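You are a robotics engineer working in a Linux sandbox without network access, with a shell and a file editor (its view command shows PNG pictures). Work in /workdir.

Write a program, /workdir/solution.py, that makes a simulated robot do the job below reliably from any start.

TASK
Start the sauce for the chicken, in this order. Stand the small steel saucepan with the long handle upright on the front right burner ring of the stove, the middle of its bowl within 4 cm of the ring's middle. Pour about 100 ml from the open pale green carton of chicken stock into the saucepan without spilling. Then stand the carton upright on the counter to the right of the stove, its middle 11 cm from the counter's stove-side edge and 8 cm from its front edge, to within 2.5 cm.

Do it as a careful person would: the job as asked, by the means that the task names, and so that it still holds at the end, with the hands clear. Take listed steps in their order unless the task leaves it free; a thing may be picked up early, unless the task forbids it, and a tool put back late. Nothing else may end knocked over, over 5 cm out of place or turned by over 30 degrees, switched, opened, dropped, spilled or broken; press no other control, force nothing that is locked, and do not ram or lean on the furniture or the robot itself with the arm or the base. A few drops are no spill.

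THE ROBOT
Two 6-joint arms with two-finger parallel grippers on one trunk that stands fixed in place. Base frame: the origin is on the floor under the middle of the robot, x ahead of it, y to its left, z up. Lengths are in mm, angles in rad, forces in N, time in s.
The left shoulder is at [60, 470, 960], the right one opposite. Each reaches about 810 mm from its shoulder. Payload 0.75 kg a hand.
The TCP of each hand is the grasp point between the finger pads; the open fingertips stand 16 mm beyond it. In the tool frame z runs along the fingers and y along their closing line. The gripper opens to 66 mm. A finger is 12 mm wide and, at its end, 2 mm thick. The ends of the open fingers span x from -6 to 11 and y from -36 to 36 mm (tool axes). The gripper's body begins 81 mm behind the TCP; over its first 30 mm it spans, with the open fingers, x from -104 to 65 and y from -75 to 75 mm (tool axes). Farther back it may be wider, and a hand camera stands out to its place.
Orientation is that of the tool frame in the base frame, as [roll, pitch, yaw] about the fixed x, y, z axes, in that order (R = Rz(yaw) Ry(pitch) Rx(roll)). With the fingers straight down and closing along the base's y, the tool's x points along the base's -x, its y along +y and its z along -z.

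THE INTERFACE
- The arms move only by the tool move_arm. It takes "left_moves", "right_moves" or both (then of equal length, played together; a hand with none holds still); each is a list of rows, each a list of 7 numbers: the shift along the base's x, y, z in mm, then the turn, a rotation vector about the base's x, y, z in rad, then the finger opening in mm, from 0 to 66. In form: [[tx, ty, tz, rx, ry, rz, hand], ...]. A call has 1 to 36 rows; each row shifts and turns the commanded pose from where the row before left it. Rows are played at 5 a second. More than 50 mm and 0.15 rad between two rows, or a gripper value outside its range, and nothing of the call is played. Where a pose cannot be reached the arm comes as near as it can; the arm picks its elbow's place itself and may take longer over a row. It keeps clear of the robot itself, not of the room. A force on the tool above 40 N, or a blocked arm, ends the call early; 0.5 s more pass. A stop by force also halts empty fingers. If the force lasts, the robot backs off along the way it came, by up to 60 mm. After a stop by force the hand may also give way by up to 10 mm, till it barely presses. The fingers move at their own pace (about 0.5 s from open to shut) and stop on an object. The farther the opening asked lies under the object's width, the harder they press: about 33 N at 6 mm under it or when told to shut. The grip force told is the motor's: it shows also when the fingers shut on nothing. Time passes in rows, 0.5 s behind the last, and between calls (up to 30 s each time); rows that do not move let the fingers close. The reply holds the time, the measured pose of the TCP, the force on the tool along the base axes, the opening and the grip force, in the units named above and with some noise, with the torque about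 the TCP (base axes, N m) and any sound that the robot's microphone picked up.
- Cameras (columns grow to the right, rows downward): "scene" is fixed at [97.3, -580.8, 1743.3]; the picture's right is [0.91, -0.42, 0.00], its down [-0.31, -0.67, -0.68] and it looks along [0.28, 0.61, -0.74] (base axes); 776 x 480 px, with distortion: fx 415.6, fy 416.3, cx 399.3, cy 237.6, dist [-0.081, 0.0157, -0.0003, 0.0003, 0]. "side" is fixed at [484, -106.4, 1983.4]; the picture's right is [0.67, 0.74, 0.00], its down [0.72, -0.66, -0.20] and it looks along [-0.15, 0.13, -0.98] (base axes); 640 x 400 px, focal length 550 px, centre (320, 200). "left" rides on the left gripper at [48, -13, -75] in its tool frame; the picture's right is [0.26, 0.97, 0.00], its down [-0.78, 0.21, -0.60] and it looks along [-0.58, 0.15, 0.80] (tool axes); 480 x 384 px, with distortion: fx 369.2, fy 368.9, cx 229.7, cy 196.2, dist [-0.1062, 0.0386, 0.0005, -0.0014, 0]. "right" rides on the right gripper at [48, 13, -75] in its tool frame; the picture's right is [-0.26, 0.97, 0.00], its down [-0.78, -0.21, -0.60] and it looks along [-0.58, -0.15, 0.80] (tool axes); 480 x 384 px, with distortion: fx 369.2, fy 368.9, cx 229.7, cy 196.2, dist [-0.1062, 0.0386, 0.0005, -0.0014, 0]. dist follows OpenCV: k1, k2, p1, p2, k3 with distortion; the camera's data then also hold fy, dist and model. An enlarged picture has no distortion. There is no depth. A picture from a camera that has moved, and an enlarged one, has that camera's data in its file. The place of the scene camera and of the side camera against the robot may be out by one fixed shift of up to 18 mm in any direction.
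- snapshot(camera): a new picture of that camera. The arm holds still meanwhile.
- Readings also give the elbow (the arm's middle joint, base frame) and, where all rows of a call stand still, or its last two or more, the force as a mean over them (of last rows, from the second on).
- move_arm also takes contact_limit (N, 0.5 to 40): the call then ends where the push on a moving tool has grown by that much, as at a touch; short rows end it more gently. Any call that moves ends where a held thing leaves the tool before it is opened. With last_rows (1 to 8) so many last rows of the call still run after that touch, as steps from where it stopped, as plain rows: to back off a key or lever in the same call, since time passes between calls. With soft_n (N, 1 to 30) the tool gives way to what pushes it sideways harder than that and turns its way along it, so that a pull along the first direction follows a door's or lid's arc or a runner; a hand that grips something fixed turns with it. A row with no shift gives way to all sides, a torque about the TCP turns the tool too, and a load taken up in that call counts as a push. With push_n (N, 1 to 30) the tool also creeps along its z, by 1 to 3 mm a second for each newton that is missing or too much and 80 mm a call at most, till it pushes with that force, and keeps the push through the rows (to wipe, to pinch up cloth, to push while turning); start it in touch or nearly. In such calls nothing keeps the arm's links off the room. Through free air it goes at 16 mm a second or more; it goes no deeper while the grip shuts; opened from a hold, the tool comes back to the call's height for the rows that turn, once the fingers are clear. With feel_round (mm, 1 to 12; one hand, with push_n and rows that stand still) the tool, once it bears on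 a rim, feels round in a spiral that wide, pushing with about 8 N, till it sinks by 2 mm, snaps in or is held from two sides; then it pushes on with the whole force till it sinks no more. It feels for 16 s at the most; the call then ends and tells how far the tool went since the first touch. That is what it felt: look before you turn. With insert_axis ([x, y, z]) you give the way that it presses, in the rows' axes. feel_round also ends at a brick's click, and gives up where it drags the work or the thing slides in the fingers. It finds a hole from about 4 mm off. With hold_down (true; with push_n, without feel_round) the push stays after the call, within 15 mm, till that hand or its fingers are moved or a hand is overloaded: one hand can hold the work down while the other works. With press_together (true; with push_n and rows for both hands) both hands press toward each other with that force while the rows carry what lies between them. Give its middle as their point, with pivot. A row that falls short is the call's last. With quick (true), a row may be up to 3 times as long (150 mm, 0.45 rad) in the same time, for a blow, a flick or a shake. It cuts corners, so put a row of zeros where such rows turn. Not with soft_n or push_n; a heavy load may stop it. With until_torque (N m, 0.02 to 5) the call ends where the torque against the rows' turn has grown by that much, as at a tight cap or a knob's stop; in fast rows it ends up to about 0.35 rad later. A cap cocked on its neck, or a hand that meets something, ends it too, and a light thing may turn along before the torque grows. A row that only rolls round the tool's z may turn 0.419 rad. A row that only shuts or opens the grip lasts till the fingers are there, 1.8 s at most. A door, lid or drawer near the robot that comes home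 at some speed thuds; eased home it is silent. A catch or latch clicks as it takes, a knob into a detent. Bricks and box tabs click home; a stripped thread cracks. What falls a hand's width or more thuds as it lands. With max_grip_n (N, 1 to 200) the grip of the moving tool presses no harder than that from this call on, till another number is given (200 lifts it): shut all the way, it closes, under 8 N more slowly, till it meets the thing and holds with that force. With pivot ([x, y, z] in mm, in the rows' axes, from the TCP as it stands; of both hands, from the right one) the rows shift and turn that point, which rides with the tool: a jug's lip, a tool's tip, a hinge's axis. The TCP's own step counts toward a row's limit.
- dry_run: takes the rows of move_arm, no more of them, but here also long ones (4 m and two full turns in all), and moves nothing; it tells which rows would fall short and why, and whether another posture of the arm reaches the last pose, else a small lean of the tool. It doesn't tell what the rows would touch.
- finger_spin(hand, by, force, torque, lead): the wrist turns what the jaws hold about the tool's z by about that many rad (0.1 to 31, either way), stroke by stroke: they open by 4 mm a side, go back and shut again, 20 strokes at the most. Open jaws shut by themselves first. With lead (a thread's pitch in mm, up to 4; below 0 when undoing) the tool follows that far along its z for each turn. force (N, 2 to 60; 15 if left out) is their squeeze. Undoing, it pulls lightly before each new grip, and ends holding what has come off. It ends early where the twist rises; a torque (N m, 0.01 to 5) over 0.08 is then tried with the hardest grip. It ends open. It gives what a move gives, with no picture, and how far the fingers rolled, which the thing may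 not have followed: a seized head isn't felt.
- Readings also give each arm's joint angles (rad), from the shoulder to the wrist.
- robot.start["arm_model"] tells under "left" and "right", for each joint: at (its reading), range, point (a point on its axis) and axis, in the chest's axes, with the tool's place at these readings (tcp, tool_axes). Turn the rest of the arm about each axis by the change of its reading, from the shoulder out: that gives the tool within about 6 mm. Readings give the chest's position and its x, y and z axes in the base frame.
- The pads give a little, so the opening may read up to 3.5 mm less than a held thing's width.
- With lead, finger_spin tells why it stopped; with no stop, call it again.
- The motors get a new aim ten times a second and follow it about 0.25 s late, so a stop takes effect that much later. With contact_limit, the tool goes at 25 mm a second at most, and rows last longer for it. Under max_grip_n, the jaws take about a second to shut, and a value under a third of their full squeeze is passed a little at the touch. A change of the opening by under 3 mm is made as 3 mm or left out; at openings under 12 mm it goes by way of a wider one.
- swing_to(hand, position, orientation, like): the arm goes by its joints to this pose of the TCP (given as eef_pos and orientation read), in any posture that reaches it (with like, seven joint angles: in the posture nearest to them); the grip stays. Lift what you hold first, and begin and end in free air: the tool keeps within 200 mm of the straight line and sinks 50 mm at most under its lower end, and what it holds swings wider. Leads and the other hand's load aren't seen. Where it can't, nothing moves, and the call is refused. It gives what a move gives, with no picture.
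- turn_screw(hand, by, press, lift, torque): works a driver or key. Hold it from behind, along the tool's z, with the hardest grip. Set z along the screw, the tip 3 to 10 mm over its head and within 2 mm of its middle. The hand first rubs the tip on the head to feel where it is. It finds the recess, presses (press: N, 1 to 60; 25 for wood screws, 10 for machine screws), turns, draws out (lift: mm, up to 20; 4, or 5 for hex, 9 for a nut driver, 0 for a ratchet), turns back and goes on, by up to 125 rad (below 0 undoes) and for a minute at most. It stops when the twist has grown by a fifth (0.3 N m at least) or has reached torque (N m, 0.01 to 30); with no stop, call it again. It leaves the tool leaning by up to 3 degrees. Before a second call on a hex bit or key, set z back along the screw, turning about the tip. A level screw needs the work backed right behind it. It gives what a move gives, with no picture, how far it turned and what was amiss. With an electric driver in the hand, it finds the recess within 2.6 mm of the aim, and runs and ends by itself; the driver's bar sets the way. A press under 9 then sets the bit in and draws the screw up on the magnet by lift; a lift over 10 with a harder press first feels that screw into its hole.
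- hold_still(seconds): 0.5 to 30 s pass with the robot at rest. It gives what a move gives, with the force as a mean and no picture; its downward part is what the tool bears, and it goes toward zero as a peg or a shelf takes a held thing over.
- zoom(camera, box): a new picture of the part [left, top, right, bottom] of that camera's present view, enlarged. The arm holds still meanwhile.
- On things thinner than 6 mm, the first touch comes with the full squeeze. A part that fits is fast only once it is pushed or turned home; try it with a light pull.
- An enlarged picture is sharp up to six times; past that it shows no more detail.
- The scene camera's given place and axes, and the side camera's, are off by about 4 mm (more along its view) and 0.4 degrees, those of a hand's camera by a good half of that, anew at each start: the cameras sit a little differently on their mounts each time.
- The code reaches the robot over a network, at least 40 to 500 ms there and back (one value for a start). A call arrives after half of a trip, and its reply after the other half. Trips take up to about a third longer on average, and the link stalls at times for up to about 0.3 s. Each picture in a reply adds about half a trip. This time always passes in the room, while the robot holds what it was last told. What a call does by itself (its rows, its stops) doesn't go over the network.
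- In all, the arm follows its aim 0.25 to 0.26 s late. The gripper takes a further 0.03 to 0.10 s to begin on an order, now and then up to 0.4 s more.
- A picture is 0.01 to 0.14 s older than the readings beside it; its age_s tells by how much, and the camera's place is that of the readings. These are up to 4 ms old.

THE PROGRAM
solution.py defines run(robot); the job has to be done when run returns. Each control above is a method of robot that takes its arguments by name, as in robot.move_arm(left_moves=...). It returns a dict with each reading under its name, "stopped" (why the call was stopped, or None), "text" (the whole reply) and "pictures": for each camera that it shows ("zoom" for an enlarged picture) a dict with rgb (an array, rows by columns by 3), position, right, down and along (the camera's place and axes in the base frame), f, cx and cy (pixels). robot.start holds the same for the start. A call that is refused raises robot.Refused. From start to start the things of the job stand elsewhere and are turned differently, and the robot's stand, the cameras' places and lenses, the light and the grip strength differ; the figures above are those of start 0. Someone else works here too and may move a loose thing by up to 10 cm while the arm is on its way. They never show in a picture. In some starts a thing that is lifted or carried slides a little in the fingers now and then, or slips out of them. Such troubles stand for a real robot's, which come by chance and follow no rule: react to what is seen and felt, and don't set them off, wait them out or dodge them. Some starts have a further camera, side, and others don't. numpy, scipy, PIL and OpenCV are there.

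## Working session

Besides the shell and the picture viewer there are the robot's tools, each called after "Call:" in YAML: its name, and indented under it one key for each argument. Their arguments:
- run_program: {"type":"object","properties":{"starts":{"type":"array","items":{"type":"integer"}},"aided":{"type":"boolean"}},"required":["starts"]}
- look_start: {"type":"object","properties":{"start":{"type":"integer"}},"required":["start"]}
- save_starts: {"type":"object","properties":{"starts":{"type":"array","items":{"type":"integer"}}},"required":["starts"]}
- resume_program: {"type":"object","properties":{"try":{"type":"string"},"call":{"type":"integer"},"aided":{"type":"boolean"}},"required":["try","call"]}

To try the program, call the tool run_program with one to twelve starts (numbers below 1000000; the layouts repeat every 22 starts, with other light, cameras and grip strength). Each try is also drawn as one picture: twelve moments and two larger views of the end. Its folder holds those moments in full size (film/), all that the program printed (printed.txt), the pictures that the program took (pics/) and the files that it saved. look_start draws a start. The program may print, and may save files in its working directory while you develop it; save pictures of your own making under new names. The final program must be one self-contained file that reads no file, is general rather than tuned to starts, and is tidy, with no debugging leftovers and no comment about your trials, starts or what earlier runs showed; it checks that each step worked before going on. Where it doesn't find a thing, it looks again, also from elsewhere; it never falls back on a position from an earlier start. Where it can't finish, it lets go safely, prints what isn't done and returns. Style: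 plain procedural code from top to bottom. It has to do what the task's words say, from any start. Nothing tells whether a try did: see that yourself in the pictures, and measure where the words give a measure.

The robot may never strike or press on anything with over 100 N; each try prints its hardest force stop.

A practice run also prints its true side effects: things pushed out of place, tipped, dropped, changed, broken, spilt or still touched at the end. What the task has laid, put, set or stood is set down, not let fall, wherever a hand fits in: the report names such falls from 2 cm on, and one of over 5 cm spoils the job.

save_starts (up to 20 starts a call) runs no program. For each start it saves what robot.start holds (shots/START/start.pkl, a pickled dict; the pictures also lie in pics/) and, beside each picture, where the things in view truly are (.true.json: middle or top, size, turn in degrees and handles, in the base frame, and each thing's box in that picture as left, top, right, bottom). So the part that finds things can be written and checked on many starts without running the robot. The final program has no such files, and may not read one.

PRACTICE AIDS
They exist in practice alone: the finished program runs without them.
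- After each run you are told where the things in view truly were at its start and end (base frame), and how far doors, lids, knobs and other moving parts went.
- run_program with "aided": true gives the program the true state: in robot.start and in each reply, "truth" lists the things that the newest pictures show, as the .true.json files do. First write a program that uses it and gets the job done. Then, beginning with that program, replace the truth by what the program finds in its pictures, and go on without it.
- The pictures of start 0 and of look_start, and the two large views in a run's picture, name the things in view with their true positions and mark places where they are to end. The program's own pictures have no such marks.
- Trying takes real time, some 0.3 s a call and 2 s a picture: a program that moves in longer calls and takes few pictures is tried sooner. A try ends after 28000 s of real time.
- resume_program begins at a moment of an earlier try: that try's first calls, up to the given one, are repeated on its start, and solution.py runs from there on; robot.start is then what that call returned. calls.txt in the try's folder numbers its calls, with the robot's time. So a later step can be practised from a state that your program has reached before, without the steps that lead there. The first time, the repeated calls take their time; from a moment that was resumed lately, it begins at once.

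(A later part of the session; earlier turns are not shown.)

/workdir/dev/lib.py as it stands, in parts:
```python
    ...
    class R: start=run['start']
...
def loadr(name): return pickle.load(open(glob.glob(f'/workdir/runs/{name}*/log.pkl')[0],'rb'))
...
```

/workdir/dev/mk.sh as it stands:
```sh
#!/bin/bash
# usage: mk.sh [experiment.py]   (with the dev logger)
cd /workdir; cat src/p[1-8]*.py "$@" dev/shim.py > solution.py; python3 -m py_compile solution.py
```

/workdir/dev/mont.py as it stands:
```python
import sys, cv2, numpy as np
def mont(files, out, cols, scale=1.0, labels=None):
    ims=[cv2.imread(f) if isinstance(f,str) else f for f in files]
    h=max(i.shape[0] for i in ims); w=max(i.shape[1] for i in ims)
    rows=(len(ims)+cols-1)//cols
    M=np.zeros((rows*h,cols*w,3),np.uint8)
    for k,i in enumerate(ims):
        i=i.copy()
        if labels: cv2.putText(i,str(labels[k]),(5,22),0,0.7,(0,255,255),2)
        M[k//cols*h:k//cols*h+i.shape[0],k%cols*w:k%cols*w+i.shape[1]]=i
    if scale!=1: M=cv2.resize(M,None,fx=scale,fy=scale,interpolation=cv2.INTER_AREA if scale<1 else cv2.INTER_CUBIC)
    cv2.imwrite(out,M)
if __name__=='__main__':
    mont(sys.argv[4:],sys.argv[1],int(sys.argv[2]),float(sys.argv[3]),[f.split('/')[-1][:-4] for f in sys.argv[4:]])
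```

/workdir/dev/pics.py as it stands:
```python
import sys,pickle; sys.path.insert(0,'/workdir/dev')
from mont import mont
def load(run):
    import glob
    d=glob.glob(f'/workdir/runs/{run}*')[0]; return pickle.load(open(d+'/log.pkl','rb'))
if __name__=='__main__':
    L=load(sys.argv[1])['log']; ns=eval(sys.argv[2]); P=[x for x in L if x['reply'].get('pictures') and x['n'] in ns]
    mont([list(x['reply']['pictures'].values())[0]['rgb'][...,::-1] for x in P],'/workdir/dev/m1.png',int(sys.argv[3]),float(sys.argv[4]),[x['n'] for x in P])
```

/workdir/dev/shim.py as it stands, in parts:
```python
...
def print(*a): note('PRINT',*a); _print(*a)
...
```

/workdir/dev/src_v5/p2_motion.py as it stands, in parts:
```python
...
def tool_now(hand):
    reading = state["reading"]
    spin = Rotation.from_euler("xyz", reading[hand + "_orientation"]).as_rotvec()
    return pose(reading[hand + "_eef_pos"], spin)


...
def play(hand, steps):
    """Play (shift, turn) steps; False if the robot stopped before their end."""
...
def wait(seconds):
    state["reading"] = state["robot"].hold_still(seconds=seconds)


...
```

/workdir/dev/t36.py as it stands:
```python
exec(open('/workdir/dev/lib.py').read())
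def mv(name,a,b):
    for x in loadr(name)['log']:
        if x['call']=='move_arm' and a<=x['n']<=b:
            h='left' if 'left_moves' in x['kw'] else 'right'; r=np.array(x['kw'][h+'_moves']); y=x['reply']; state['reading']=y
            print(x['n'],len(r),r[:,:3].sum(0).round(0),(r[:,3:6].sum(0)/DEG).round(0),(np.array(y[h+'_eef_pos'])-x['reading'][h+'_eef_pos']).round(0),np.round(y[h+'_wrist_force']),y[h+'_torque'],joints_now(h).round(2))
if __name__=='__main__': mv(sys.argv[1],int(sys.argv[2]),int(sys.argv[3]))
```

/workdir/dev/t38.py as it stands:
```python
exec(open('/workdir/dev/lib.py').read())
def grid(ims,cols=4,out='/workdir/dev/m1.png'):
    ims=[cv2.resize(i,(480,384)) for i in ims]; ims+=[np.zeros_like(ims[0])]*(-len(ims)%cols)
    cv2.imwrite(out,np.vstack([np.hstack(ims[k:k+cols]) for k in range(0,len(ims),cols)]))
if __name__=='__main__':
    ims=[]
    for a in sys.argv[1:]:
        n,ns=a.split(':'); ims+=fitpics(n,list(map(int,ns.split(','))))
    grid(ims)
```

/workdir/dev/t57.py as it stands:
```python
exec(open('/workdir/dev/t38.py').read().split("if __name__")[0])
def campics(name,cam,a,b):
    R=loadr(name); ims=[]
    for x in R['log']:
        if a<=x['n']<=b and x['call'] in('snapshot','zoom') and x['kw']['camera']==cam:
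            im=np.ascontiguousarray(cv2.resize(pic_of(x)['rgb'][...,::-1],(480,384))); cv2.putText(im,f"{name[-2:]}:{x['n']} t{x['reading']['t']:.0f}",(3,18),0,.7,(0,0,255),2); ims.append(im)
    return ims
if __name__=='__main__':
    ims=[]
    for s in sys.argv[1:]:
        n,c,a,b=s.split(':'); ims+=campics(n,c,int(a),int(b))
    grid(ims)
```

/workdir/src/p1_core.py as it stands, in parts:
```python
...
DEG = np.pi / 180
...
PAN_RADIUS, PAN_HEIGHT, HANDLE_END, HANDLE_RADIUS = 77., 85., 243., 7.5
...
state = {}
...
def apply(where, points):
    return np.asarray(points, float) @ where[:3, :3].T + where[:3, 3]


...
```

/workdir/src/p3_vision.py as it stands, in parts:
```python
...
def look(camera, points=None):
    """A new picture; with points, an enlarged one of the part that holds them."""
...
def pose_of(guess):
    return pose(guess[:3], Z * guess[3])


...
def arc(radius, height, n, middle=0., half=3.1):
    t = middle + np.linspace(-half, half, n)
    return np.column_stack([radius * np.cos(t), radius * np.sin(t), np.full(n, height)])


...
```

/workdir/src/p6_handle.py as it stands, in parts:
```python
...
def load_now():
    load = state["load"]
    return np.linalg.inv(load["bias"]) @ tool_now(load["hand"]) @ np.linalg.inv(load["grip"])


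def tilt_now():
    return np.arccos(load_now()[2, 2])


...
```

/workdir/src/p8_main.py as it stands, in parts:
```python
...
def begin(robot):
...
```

View /workdir/dev/m1.png

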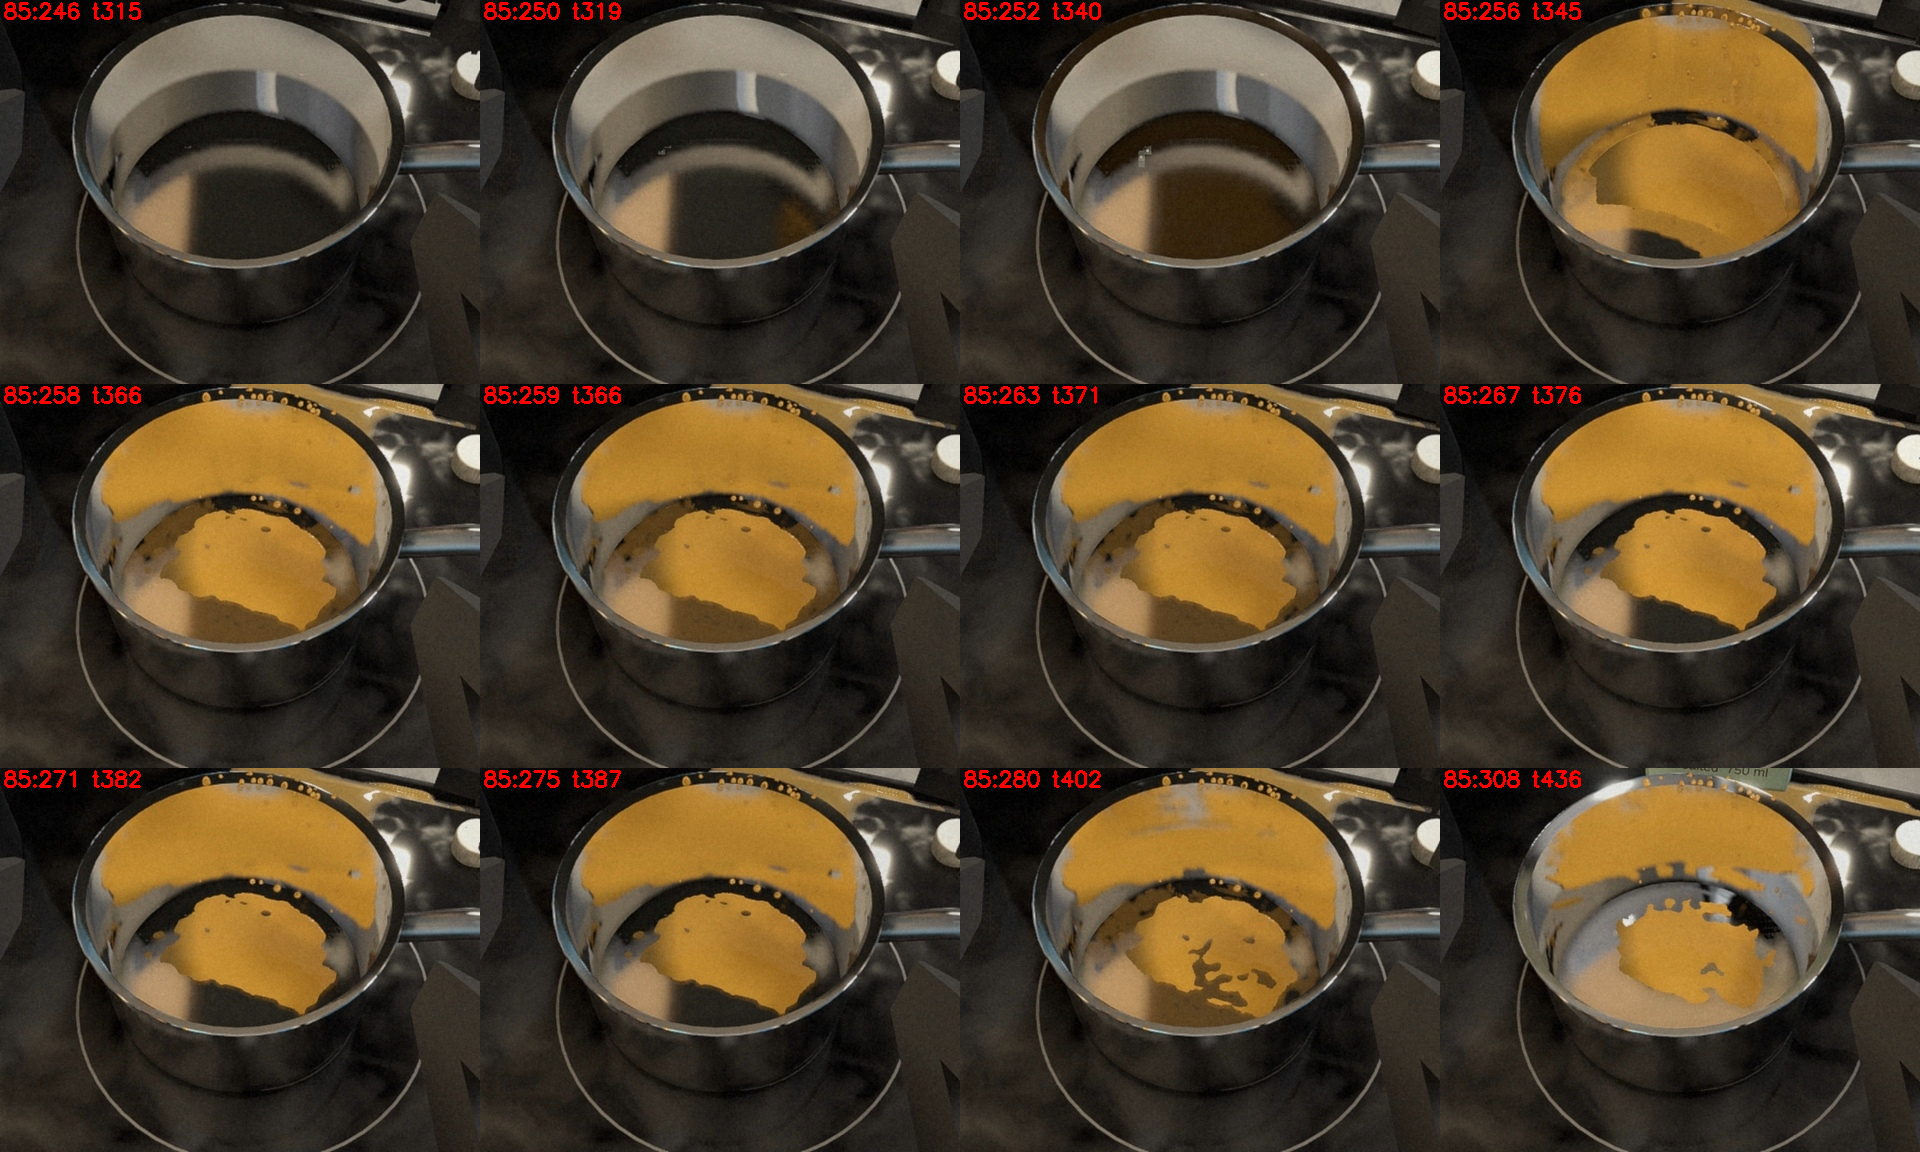

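```bash
cd /workdir && export OMP_NUM_THREADS=1 && python3 dev/t36.py 020_start85 235 282; ls runs/020_start85/film; python3 dev/t57.py 020_start85:right:240:290; cp dev/m1.png dev/m2.png;  python3 dev/t57.py 020_start57:left:274:350
```

```text
235 2 [-0. -1.  8.] [-1. -1. -0.] [ 0. -1.  4.] [-5. -9. -8.] [0.11, 0.26, 0.16] [ 1.08  0.78  0.97 -1.63  1.2   0.2 ]
239 1 [-0. -0.  3.] [-1. -0.  0.] [0. 0. 2.] [ 5.  8. -6.] [0.14, 0.32, 0.28] [ 1.08  0.78  0.96 -1.64  1.2   0.19]
243 1 [-1. -0.  2.] [-1.  0.  0.] [ 0. -0.  0.] [ 2.  4. -6.] [0.05, 0.06, 0.08] [ 1.08  0.78  0.96 -1.65  1.2   0.17]
247 1 [-0.  0.  2.] [-1. -0.  0.] [0. 0. 1.] [-4. -9. -9.] [0.09, 0.2, 0.16] [ 1.08  0.78  0.96 -1.65  1.2   0.15]
253 1 [ 0.  0. -6.] [-1.  0.  0.] [ 0.  0. -1.] [ 8. 15.  0.] [0.07, 0.2, 0.19] [ 1.09  0.78  0.96 -1.65  1.2   0.15]
260 1 [ 1.  1. -1.] [-1. -0. -0.] [0. 0. 1.] [ -6. -13.  -4.] [0.13, 0.26, 0.17] [ 1.09  0.77  0.97 -1.66  1.2   0.14]
264 2 [ 0.  1. -1.] [-1. -0. -0.] [ 0. -1.  3.] [-10. -21.  -4.] [0.17, 0.27, 0.28] [ 1.09  0.77  0.96 -1.66  1.21  0.12]
268 2 [ 1.  2. -5.] [-1.  0.  0.] [0. 1. 1.] [-0.  0.  2.] [0.12, 0.11, -0.41] [ 1.09  0.77  0.96 -1.67  1.21  0.12]
272 1 [ 0.  1. -4.] [-1.  0. -0.] [ 0.  0. -1.] [-2. -5.  1.] [0.03, 0.17, 0.13] [ 1.09  0.78  0.96 -1.67  1.2   0.11]
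276 1 [ 0.  0. -1.] [-1.  0. -0.] [ 0.  0. -0.] [-4. -9.  1.] [0.04, 0.09, -0.02] [ 1.09  0.78  0.96 -1.67  1.2   0.1 ]
281 4 [ 0. -2. -9.] [ 9.  2. -0.] [ 0. -2. -9.] [-2. -2. -1.] [-0.03, -0.17, -0.23] [ 1.09  0.78  0.96 -1.62  1.2   0.22]
00_0s.png
01_29s.png
02_50s.png
03_73s.png
04_97s.png
05_142s.png
06_167s.png
07_213s.png
08_267s.png
09_340s.png
10_407s.png
11_484s.png
```

View /workdir/dev/m1.png

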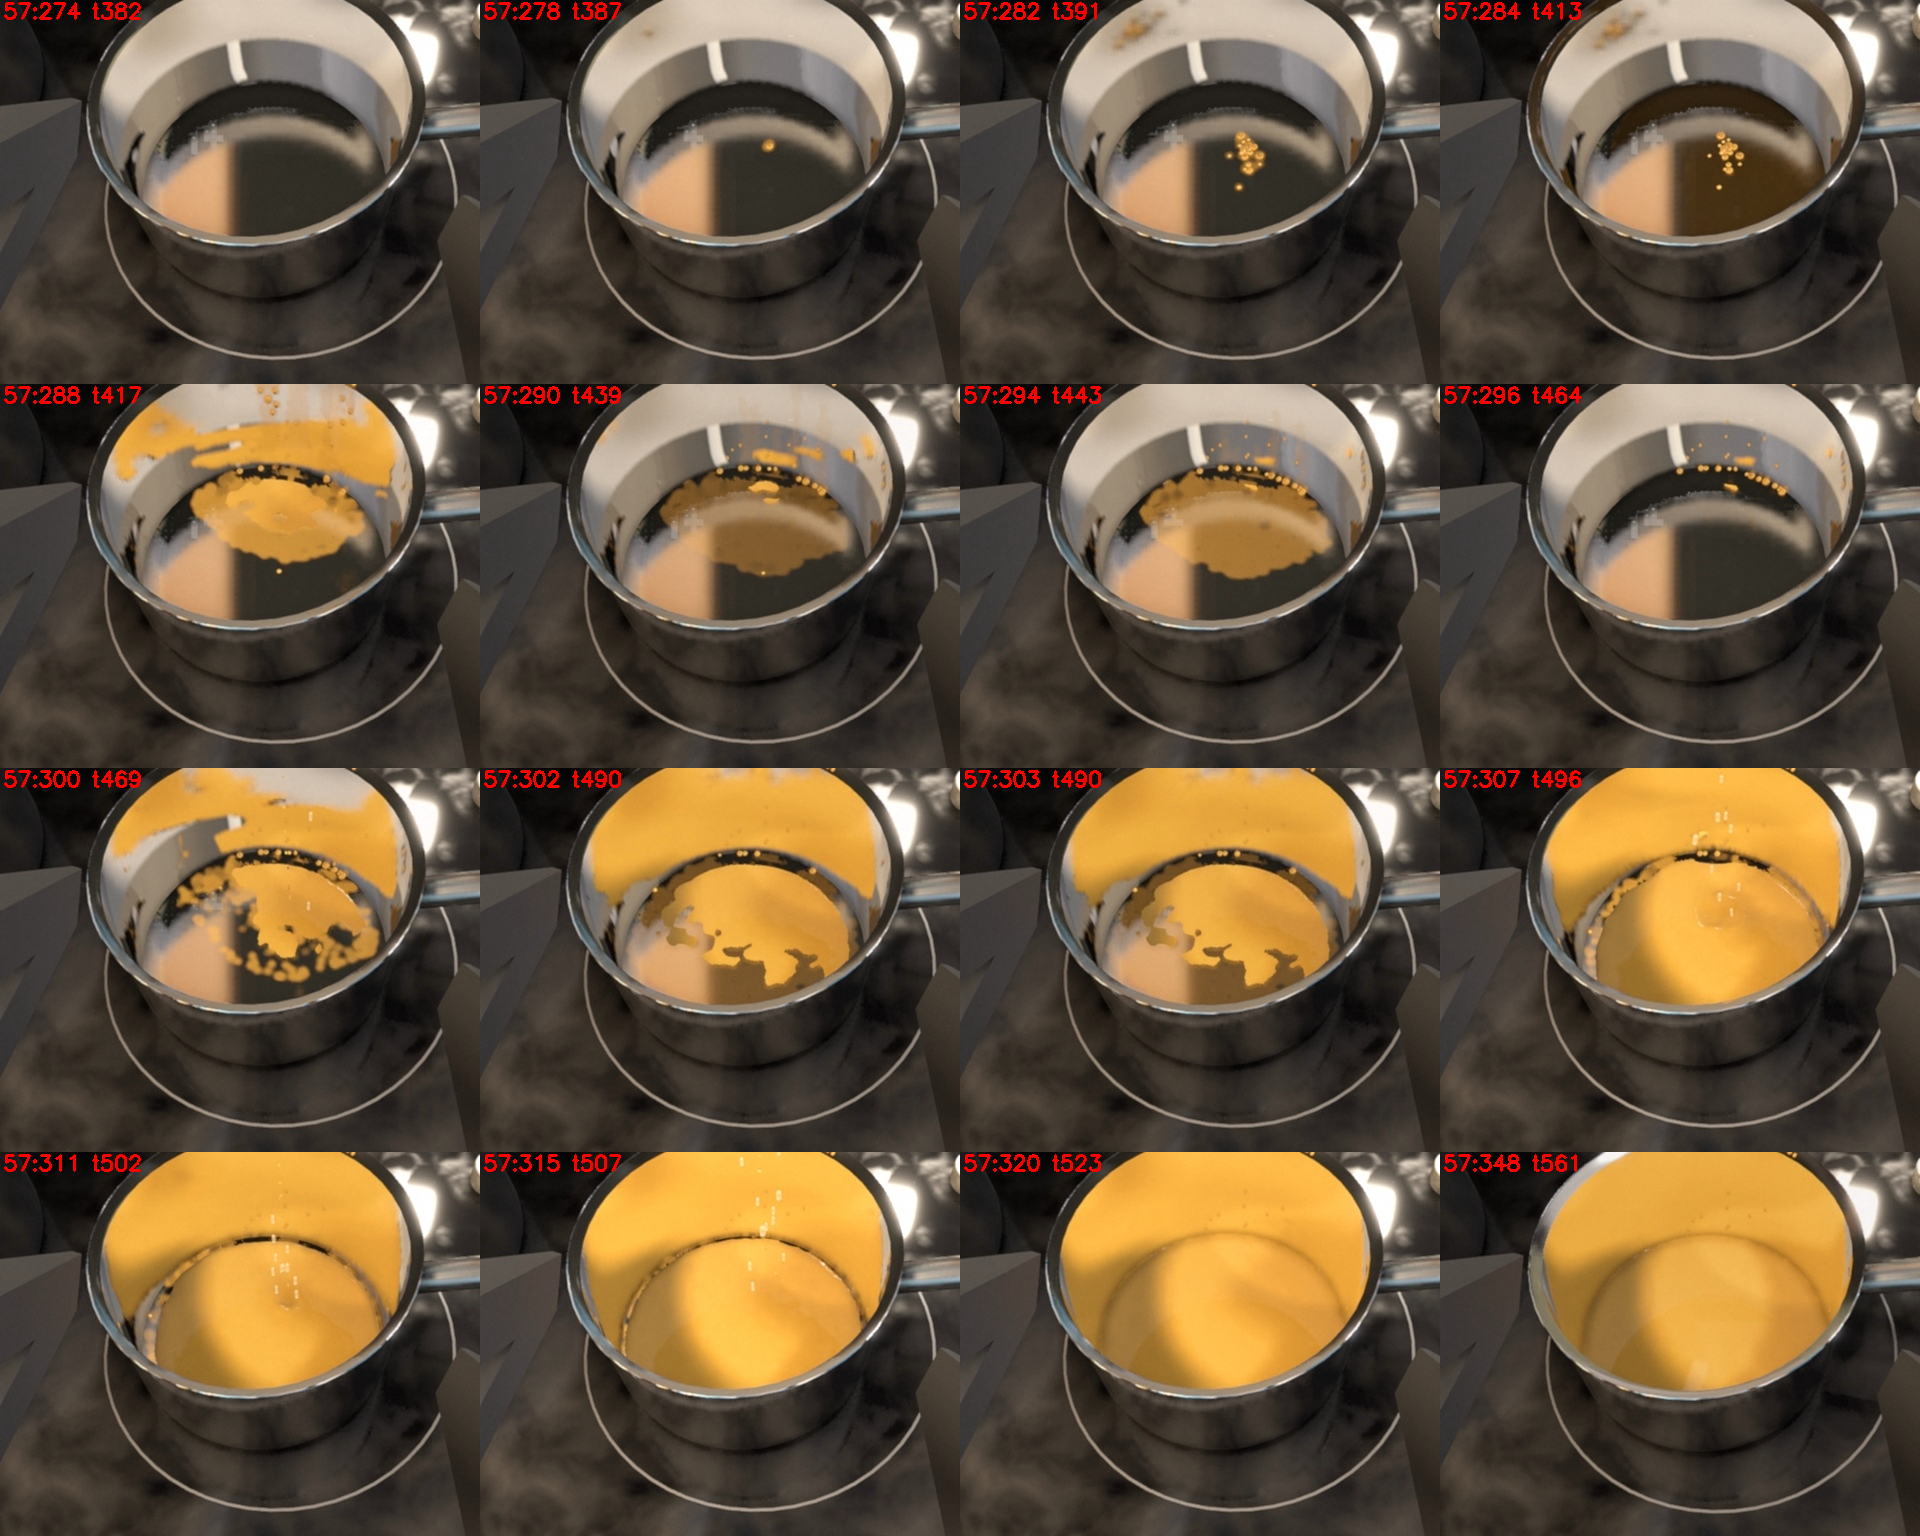

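View /workdir/dev/m2.png

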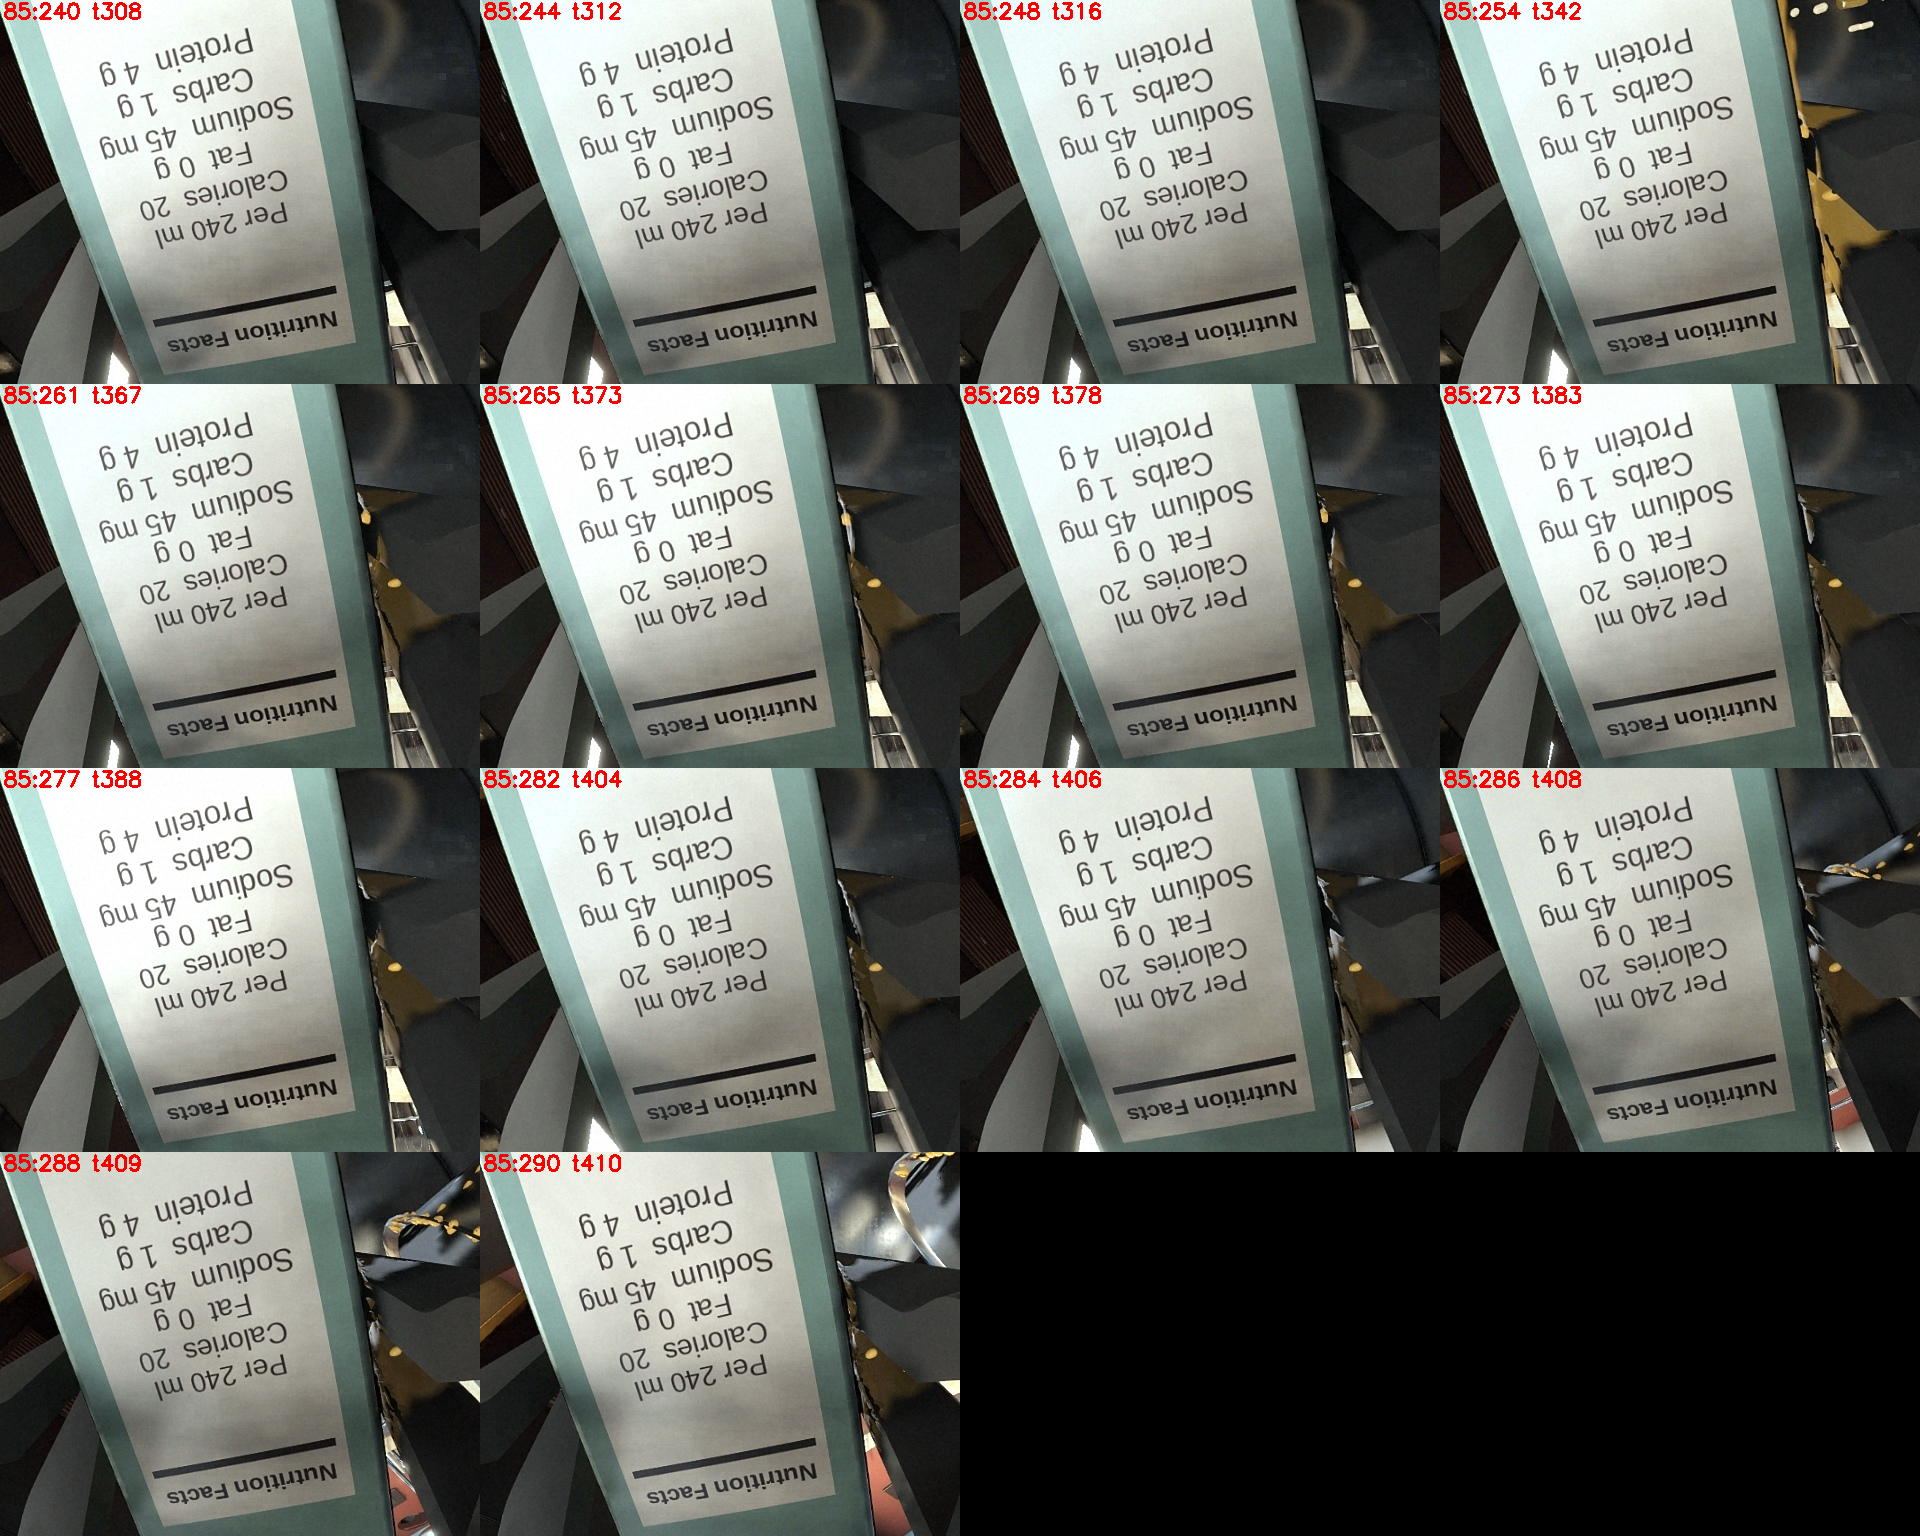

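```bash
cd /workdir && export OMP_NUM_THREADS=1
cat > dev/t58.py <<'EOF'
exec(open('/workdir/dev/lib.py').read())
import os
def tool_of(r):
    state['reading']=r; return tool_now('right')
for d in sorted(glob.glob('/workdir/runs/019_*')+glob.glob('/workdir/runs/020_*')):
    nm=os.path.basename(d); R=loadr(nm); L=R['log']; out=[]; last=None
    for i,x in enumerate(L):
        ld=x['st'].get('load')
        if not ld or ld['name']!='carton': last=None; continue
        if x['call']=='move_arm':
            if last is not None:
                # creep between the end of the last move and the latest reading
                a,b=last['reply'],x['reading']; Gi=np.linalg.inv(ld['grip'])
                A,B=tool_of(a)@Gi,tool_of(b)@Gi; rel=np.linalg.inv(A)@B
                dz=apply(B,(0,0,80))-apply(A,(0,0,80)); dt=x['reply']['t']-a['t']
                if np.linalg.norm(dz)>1.5 or dt>12: out.append(f"{last['n']}:{dt:.0f}s t{np.degrees(np.arccos(A[2,2])):.0f} {np.round(dz,1)}")
            last=x
    print(nm,' | '.join(out))
EOF
python3 dev/t58.py | sed 's/  */ /g'
```

```text
019_start46 297:26s t93 [-0.4 -0. -1.5] | 316:16s t97 [-0.6 0.4 4.8]
019_start49 262:6s t67 [-0.1 -0.3 -1.8] | 330:6s t92 [0.2 1. 1.3] | 334:28s t92 [0.6 0.4 0.4] | 340:28s t92 [-0.5 -0.3 -2.1] | 346:29s t94 [ 0.3 -1. -0.7] | 353:7s t95 [0.2 0.1 1.6] | 357:7s t96 [-0.1 0.2 1.8] | 369:17s t96 [ 0.3 -0.5 -0.9] | 383:8s t55 [-0.1 0.5 2.7] | 398:14s t0 [-1.2 -0.9 0.1]
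019_start55 257:5s t77 [ 0.2 0.7 -1.4] | 313:26s t91 [-1. -0.4 -0.8] | 319:27s t93 [0.6 0.3 3.3] | 342:16s t96 [-0.7 1. 0.7] | 371:13s t0 [-0.5 -1.4 1.1]
019_start57 226:5s t75 [-0.1 0.3 -2.1] | 238:5s t80 [ 0.2 0.1 -1.7] | 274:26s t90 [-0.4 2.3 2.1] | 280:27s t90 [ 0.6 -1.2 -2.2] | 295:16s t94 [-0.2 -0.2 -0.1] | 307:6s t55 [ 0.5 -0. 3.3] | 322:13s t0 [-1.3 -1.5 0.8]
019_start62 203:5s t64 [-0.3 -0.2 -2.7] | 207:5s t67 [-0. 0.2 -1.6] | 211:4s t72 [-0.6 0.9 -2.4] | 271:26s t90 [ 0.5 1.6 -6.4] | 277:27s t92 [ 0.1 1. -4.7] | 288:5s t95 [-0.3 -0.1 1.9] | 292:16s t95 [-0. -0.4 3.7] | 304:6s t55 [ 0.2 -0.4 2.1] | 319:12s t0 [-0.2 -1.1 2.5]
019_start63 227:4s t86 [0.1 0.2 2. ] | 259:27s t93 [ 0.5 -0.3 -0.5] | 282:16s t97 [ 0.2 0.4 -0.1] | 311:12s t0 [-0.1 -1.1 1.6]
019_start64 274:26s t89 [-0.3 -0.7 3.3] | 280:26s t90 [-0.3 -0.1 1.3] | 286:27s t91 [0.5 0.4 1.1] | 309:16s t94 [ 0. 0.5 -0.6] | 336:13s t0 [-0.4 -1.1 2. ]
019_start66 242:26s t89 [-0.4 0.3 1.9] | 248:26s t89 [ 0.5 0. -1.5] | 254:27s t90 [-0.7 -0. 2.7] | 285:16s t93 [ 0.2 0.4 -2.5] | 297:7s t55 [ 0.2 -0. 1.9] | 312:13s t0 [-0. -0.5 1.6]
019_start67 283:4s t89 [0.1 0.1 1.5] | 287:4s t90 [0.1 0.3 1.5] | 307:25s t93 [-0.5 0.2 1.8] | 313:25s t93 [ 0.3 0.4 -2.3] | 319:26s t94 [ 0.2 -0. 1. ] | 334:16s t96 [0.1 0.4 1.2] | 348:6s t55 [-0.2 -0.5 1.7] | 363:12s t1 [-0.7 -1.1 2.3]
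019_start69 223:4s t80 [-0.5 -0.3 -1.5] | 279:26s t94 [0.1 0.1 3. ] | 302:16s t98 [ 0.2 1.2 -0.4] | 331:12s t0 [-0.8 -1.1 0.2]
019_start74 305:6s t81 [-0.1 0.2 -1.6] | 345:6s t91 [ 0.2 -0.6 2.2] | 349:28s t92 [-0.7 0.4 4.1] | 355:29s t92 [-0.7 0.2 -1.8] | 370:7s t96 [-0.1 -0.3 1.5] | 374:17s t96 [ 0.3 0.2 -1. ] | 388:8s t54 [-0.2 -0.4 3.3] | 403:15s t0 [-0.4 -1.3 3. ]
019_start76 279:26s t92 [-0.1 0.2 1.9] | 285:27s t92 [ 0.4 0.4 -0.1] | 304:16s t96 [-0.5 -0.4 -0.6] | 333:13s t0 [-0.6 -0.5 -0.7]
020_start46 261:4s t90 [ 0. -1.2 1.8] | 265:4s t91 [0.1 0.3 1.5] | 281:25s t93 [ 0.3 -1.2 1.8] | 287:25s t94 [0.5 0.9 1.2] | 293:26s t94 [-0.3 -0. -3.2] | 300:5s t96 [0. 0.4 1.9] | 316:16s t98 [-0.5 0.9 -0.1] | 331:6s t55 [0.4 0.1 3.2] | 346:12s t0 [-0.4 -1.4 0.8]
020_start49 195:7s t48 [0.6 0.8 1.4] | 271:6s t89 [0.2 0.3 1.6] | 295:28s t94 [0.4 1.6 2.8] | 301:28s t94 [ 0.2 0.2 -1.9] | 307:29s t95 [0.1 0.3 1.5] | 322:18s t98 [0.1 0.6 3.9] | 352:14s t0 [-0.9 -0.8 0.1]
020_start53 246:25s t88 [-0.2 0.7 2.7] | 252:25s t89 [-0.2 0.1 -0.7] | 258:26s t90 [0.4 0.5 2.3] | 281:16s t92 [-0.2 0.2 -0.6] | 309:12s t0 [-0.4 -1.3 1.1]
020_start57 279:26s t90 [-0. -0.6 5.1] | 285:26s t90 [ 0.1 -0.2 0.4] | 291:26s t91 [-0.1 -0.1 -1. ] | 297:27s t91 [ 0.7 -0.9 -2. ] | 312:5s t94 [-0.3 0.7 1.3] | 316:17s t94 [-0. 0.6 -0. ] | 329:6s t55 [ 0.8 -0.2 3.2] | 344:12s t0 [-1. -1.2 0.6]
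020_start62 268:26s t90 [-0.8 0.8 3.9] | 274:26s t90 [ 0.6 -0.3 -0.7] | 280:26s t91 [-0.1 -0.3 2.7] | 299:17s t94 [-0.1 0.2 2.4] | 312:6s t55 [ 0. -0.1 3.9] | 327:12s t0 [-0.3 -0.9 2.1]
020_start64 279:26s t89 [-0.7 0.1 5.2] | 285:27s t90 [ 0.3 0.5 -3. ] | 292:6s t92 [-0.1 0.3 1.7] | 308:17s t94 [-0.3 -0.4 0.1] | 321:7s t55 [ 0.1 -0.3 2. ] | 336:13s t0 [ 0.1 -1.3 2.1]
020_start72 274:5s t89 [0. 0.8 3. ] | 298:26s t93 [ 0.3 -0.6 -1.7] | 304:27s t94 [-0.3 0.4 1.2] | 327:17s t98 [0.6 0.3 1.7] | 357:13s t0 [-0.1 -1.2 1.9]
020_start73 242:4s t90 [0.2 0.3 1.6] | 246:26s t90 [-0.7 0.2 0.1] | 252:26s t90 [ 0.1 -0.9 2.1] | 271:6s t93 [ 0. 0.2 -1.6] | 275:17s t94 [ 0.2 -0.1 -1.3] | 303:12s t0 [-0.4 -1.4 1.1]
020_start74 245:7s t60 [-0.1 0.1 -1.5] | 249:6s t64 [-0.4 -0.2 -1.4] | 257:6s t71 [ 0.1 0.1 -2. ] | 261:6s t75 [-0.4 0.2 -1.4] | 273:6s t80 [-0.3 0.1 -1.5] | 289:6s t85 [-0.3 0.3 -2.5] | 317:6s t92 [-0.4 0. 2.5] | 321:6s t92 [-0.5 0.3 1.6] | 325:6s t92 [-0.1 0.2 -1.6] | 333:6s t93 [-0.1 0. -1.6] | 337:28s t94 [-0.1 1.2 -1.8] | 343:29s t95 [ 0.7 -0.1 -2.9] | 362:18s t99 [-0.4 0.4 -0.4] | 377:8s t55 [0.2 0.1 5.6] | 392:14s t0 [-0.5 -0.9 2.7]
020_start75 220:5s t77 [-0.5 0.4 -1.4] | 264:5s t90 [ 0.3 -0.3 1.7] | 272:26s t91 [ 0.5 -1. 2.6] | 278:27s t92 [-0.8 0.6 1.2] | 301:17s t95 [-0.1 0.9 -1.4] | 316:7s t55 [ 0.1 -0.3 2.1] | 331:13s t0 [-0.6 -1.3 1.2]
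020_start84 270:5s t89 [0. 0.5 1.5] | 282:28s t91 [ 0.4 1.1 -1.1] | 293:6s t93 [-0.3 0.1 -1.7] | 305:18s t95 [ 0.8 -0.5 0.1] | 318:7s t55 [ 0. -0.2 1.8] | 333:14s t0 [-0. -1.5 2.3]
020_start85 187:5s t60 [-0.2 -0.2 -3.1] | 235:4s t87 [-0.1 -0.2 1.7] | 247:25s t90 [-0.6 -0.2 6.5] | 253:26s t89 [-0.4 0.1 -2.1] | 276:16s t94 [ 0.3 0.3 -3.1] | 289:6s t54 [ 0.3 -0.5 2.3] | 304:12s t0 [-0.2 -1.1 1.9]
```

```bash
cd /workdir && export OMP_NUM_THREADS=1 && sed -n 244,256p runs/020_start85/calls.txt | cut -c1-200; cat > dev/e_res.py <<'EOF'

import pickle, sys
def restore(robot,name,n):
    R=pickle.load(open(f'/workdir/runs/{name}/log.pkl','rb'))
    class Rb: start=R['start']
    begin(Rb); x=[e for e in R['log'] if e['n']==n+1][0]
    state.update(x['st']); state.update(robot=robot,reading=dict(robot.start)); state['grip']['right']=0.; state['rise']['right']=55
    robot.start=dict(robot.start,pictures=R['start']['pictures'])
    seen=[e for e in R['log'] if e['n']<=n and e.get('fits') and e['fits'][-1][0]=='rim' and e['kw']['camera']=='left'][-1]['fits'][-1][1]
    return R,seen
def peek(seen,z0,what):
    look("left", apply(pose_of(seen), np.vstack([arc(100, PAN_HEIGHT, 12), arc(90, 0, 12)])))
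    r=state['reading']; print(state['robot'].n,what,'t%.1f'%r['t'],np.round(apply(load_now(),(0,0,80))-z0,1),'tilt %.2f'%(tilt_now()/DEG),r['right_wrist_force'])
EOF
cat > dev/e_a.py <<'EOF'
def run(robot):
    R,seen=restore(robot,'020_start85',247); z0=apply(load_now(),(0,0,80)); peek(seen,z0,'start')
    for k in range(8):
        wait(2); peek(seen,z0,'hold')
    play('right',np.zeros((1,2,3))); wait(1); peek(seen,z0,'zero row')
    play('right',[(-Z*1,Z*0)]); wait(1); peek(seen,z0,'1 mm')
    play('right',[(-Z*2,Z*0)]); wait(1); peek(seen,z0,'2 mm')
    play('right',[(-Z*3,Z*0)]); wait(1); peek(seen,z0,'3 mm')
    play('right',[(-Z*4,Z*0)]); wait(1); peek(seen,z0,'4 mm')
    play('right',[(-Z*4,Z*0)]); wait(1); peek(seen,z0,'4 mm')
EOF
bash dev/mk.sh dev/e_res.py dev/e_a.py
```

```text
244 312.4 s snapshot
245 315.1 s hold_still
246 315.2 s zoom
247 316.5 s move_arm
248 316.6 s snapshot
249 319.3 s hold_still
250 319.4 s zoom
251 340.4 s hold_still
252 340.5 s zoom
253 341.7 s move_arm
254 341.8 s snapshot
255 344.6 s hold_still
256 344.7 s zoom
```

Call:
resume_program:
  try: "020_start85"
  call: 247
  aided: true

```text
start 85: the program ran to its end; ended at 354 s after 35 calls; force stops 0; side effects: stock tipped; spilled 29 ml or g; stock is still touched; something was spilt; picture: runs/021_start85/film.png
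truly, at the start (base frame, mm): small saucepan middle [527.0, 237.0, 962.0], turned -86.0 degrees; front right burner top [510.0, 100.0, 912.0], turned -90.0 degrees; stock carton middle [462.0, -131.0, 1002.0], turned -90.0 degrees; kitchen counter middle [706.0, -1200.0, 949.0], turned -90.0 degrees; chicken breast middle [346.0, -514.0, 935.0]; chicken breast middle [342.0, -383.0, 929.0]; baking sheet middle [419.0, -524.0, 932.0], turned -72.0 degrees; chicken breast middle [455.0, -445.0, 935.0]; grinder head middle [573.0, -427.0, 1051.0], turned to 0.0 degrees (shut 0.0, open 360.0); hot water knob middle [579.0, -348.0, 1173.0], turned to 0.0 degrees (shut 0.0, open 90.0); chicken breast middle [406.0, -657.0, 938.0]; chicken breast middle [501.0, -599.0, 936.0]; pepper grinder middle [573.0, -427.0, 975.0], turned -38.0 degrees; steel milk jug middle [552.0, -266.0, 998.0], turned -85.0 degrees; carton cap middle [400.0, -50.0, 918.0], turned -90.0 degrees; drip grid middle [567.0, -249.0, 955.0], turned -90.0 degrees
truly, at the end (base frame, mm): small saucepan middle [440.0, 82.0, 962.0], turned -171.0 degrees; front right burner top [510.0, 100.0, 912.0], turned -90.0 degrees; stock carton middle [529.0, -5.0, 1082.0], turned -165.0 degrees; kitchen counter middle [706.0, -1200.0, 949.0], turned -90.0 degrees; coffee button middle [589.0, -149.0, 1132.0], slid to -0.0 (shut 0.0, open 2.0); espresso power button middle [589.0, -149.0, 1182.0], slid to -0.0 (shut 0.0, open 2.0); carton cap middle [400.0, -50.0, 918.0], turned -90.0 degrees; wooden spatula middle [714.0, 300.0, 1082.0], turned -90.0 degrees; steel milk jug middle [552.0, -266.0, 998.0], turned -85.0 degrees; drip grid middle [567.0, -249.0, 955.0], turned -90.0 degrees; glass pot lid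 middle [775.0, 90.0, 1048.0], turned -90.0 degrees; drip tray middle [567.0, -249.0, 934.0], turned -90.0 degrees; upright spoon rest middle [690.0, 300.0, 999.0], turned -90.0 degrees; steel pot middle [775.0, 90.0, 970.0], turned -70.0 degrees; hot water knob middle [579.0, -348.0, 1173.0], turned to 0.0 degrees (shut 0.0, open 90.0); espresso machine middle [770.0, -249.0, 1086.0], turned -90.0 degrees
truly, parts that move: grinder head turns from 0 (shut) to 360 (open) degrees: 0 at the start, 0 to 0 on the way, 0 at the end; hot water knob turns from 0 (shut) to 90 (open) degrees: 0 at the start, 0 to 0 on the way, 0 at the end; coffee button slides from 0 (shut) to 2 (open) mm: -0 at the start, -0 to -0 on the way, -0 at the end; espresso power button slides from 0 (shut) to 2 (open) mm: -0 at the start, -0 to -0 on the way, -0 at the end; microwave stop button slides from 0 (shut) to 2 (open) mm: -0 at the start, -0 to -0 on the way, -0 at the end; microwave start button slides from 0 (shut) to 2 (open) mm: -0 at the start, -0 to -0 on the way, -0 at the end; stove light button slides from 0 (shut) to 2 (open) mm: -0 at the start, -0 to -0 on the way, -0 at the end; microwave time dial turns from 0 (shut) to 300 (open) degrees: 0 at the start, 0 to 0 on the way, 0 at the end
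1 start t316.5 [0. 0. 0.] tilt 89.80 [-4.6, -9.8, -7.4]
3 hold t319.4 [-0.5  0.   1.5] tilt 89.62 [-2.4, -5.3, -6.4]
5 hold t322.1 [-0.3  0.1  2.5] tilt 89.56 [-1.2, -2.1, -6.4]
7 hold t324.9 [-0.5  0.1  3.4] tilt 89.47 [0.8, -0.4, -6.2]
9 hold t327.6 [-0.3  0.1  4.2] tilt 89.36 [0.6, 1.0, -4.6]
11 hold t330.4 [-0.2  0.3  4.9] tilt 89.34 [1.0, 1.9, -3.6]
13 hold t333.1 [-0.3  0.2  5.4] tilt 89.34 [1.1, 2.6, -3.1]
15 hold t335.8 [-0.4 -0.1  5.8] tilt 89.34 [1.7, 2.3, -4.2]
17 hold t338.6 [-0.5 -0.1  6.1] tilt 89.24 [1.8, 3.0, -3.7]
20 zero row t341.1 [-0.6 -0.2  6.5] tilt 89.22 [1.7, 2.7, -3.1]
23 1 mm t343.6 [-0.6 -0.2  6.8] tilt 89.22 [1.5, 3.2, -4.4]
26 2 mm t346.1 [-0.7 -0.2  6.9] tilt 89.16 [1.6, 1.1, -2.6]
29 3 mm t348.6 [-0.9 -0.5  4.5] tilt 89.00 [7.0, 13.2, 0.1]
32 4 mm t351.1 [-1.1 -0.5  4.2] tilt 88.73 [5.6, 9.6, -0.2]
35 4 mm t353.7 [-1.5 -0.8  1.1] tilt 88.62 [5.5, 9.2, 1.1]
```

```bash
cd /workdir && export OMP_NUM_THREADS=1 && cat > dev/t59.py <<'EOF'
import sys,pickle,glob,cv2,numpy as np
sys.path.insert(0,'/workdir/dev')
from mont import mont
R=pickle.load(open(glob.glob(f'/workdir/runs/{sys.argv[1]}*/log.pkl')[0],'rb')); ims=[]
for x in R['log']:
    if x['call']=='zoom' and x['kw']['camera']=='left':
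        im=cv2.imdecode(x['reply']['pictures']['zoom']['rgb'],1)[...,::-1]; im=np.ascontiguousarray(cv2.resize(im,(300,240),interpolation=cv2.INTER_AREA)); cv2.putText(im,f"{x['n']} t{x['reading']['t']:.0f}",(3,18),0,.6,(0,0,255),2); ims.append(im)
mont(ims[int(sys.argv[2]) if len(sys.argv)>2 else 0:],'/workdir/dev/m1.png',6)
EOF
python3 dev/t59.py 021
```

```text
(no output)
```

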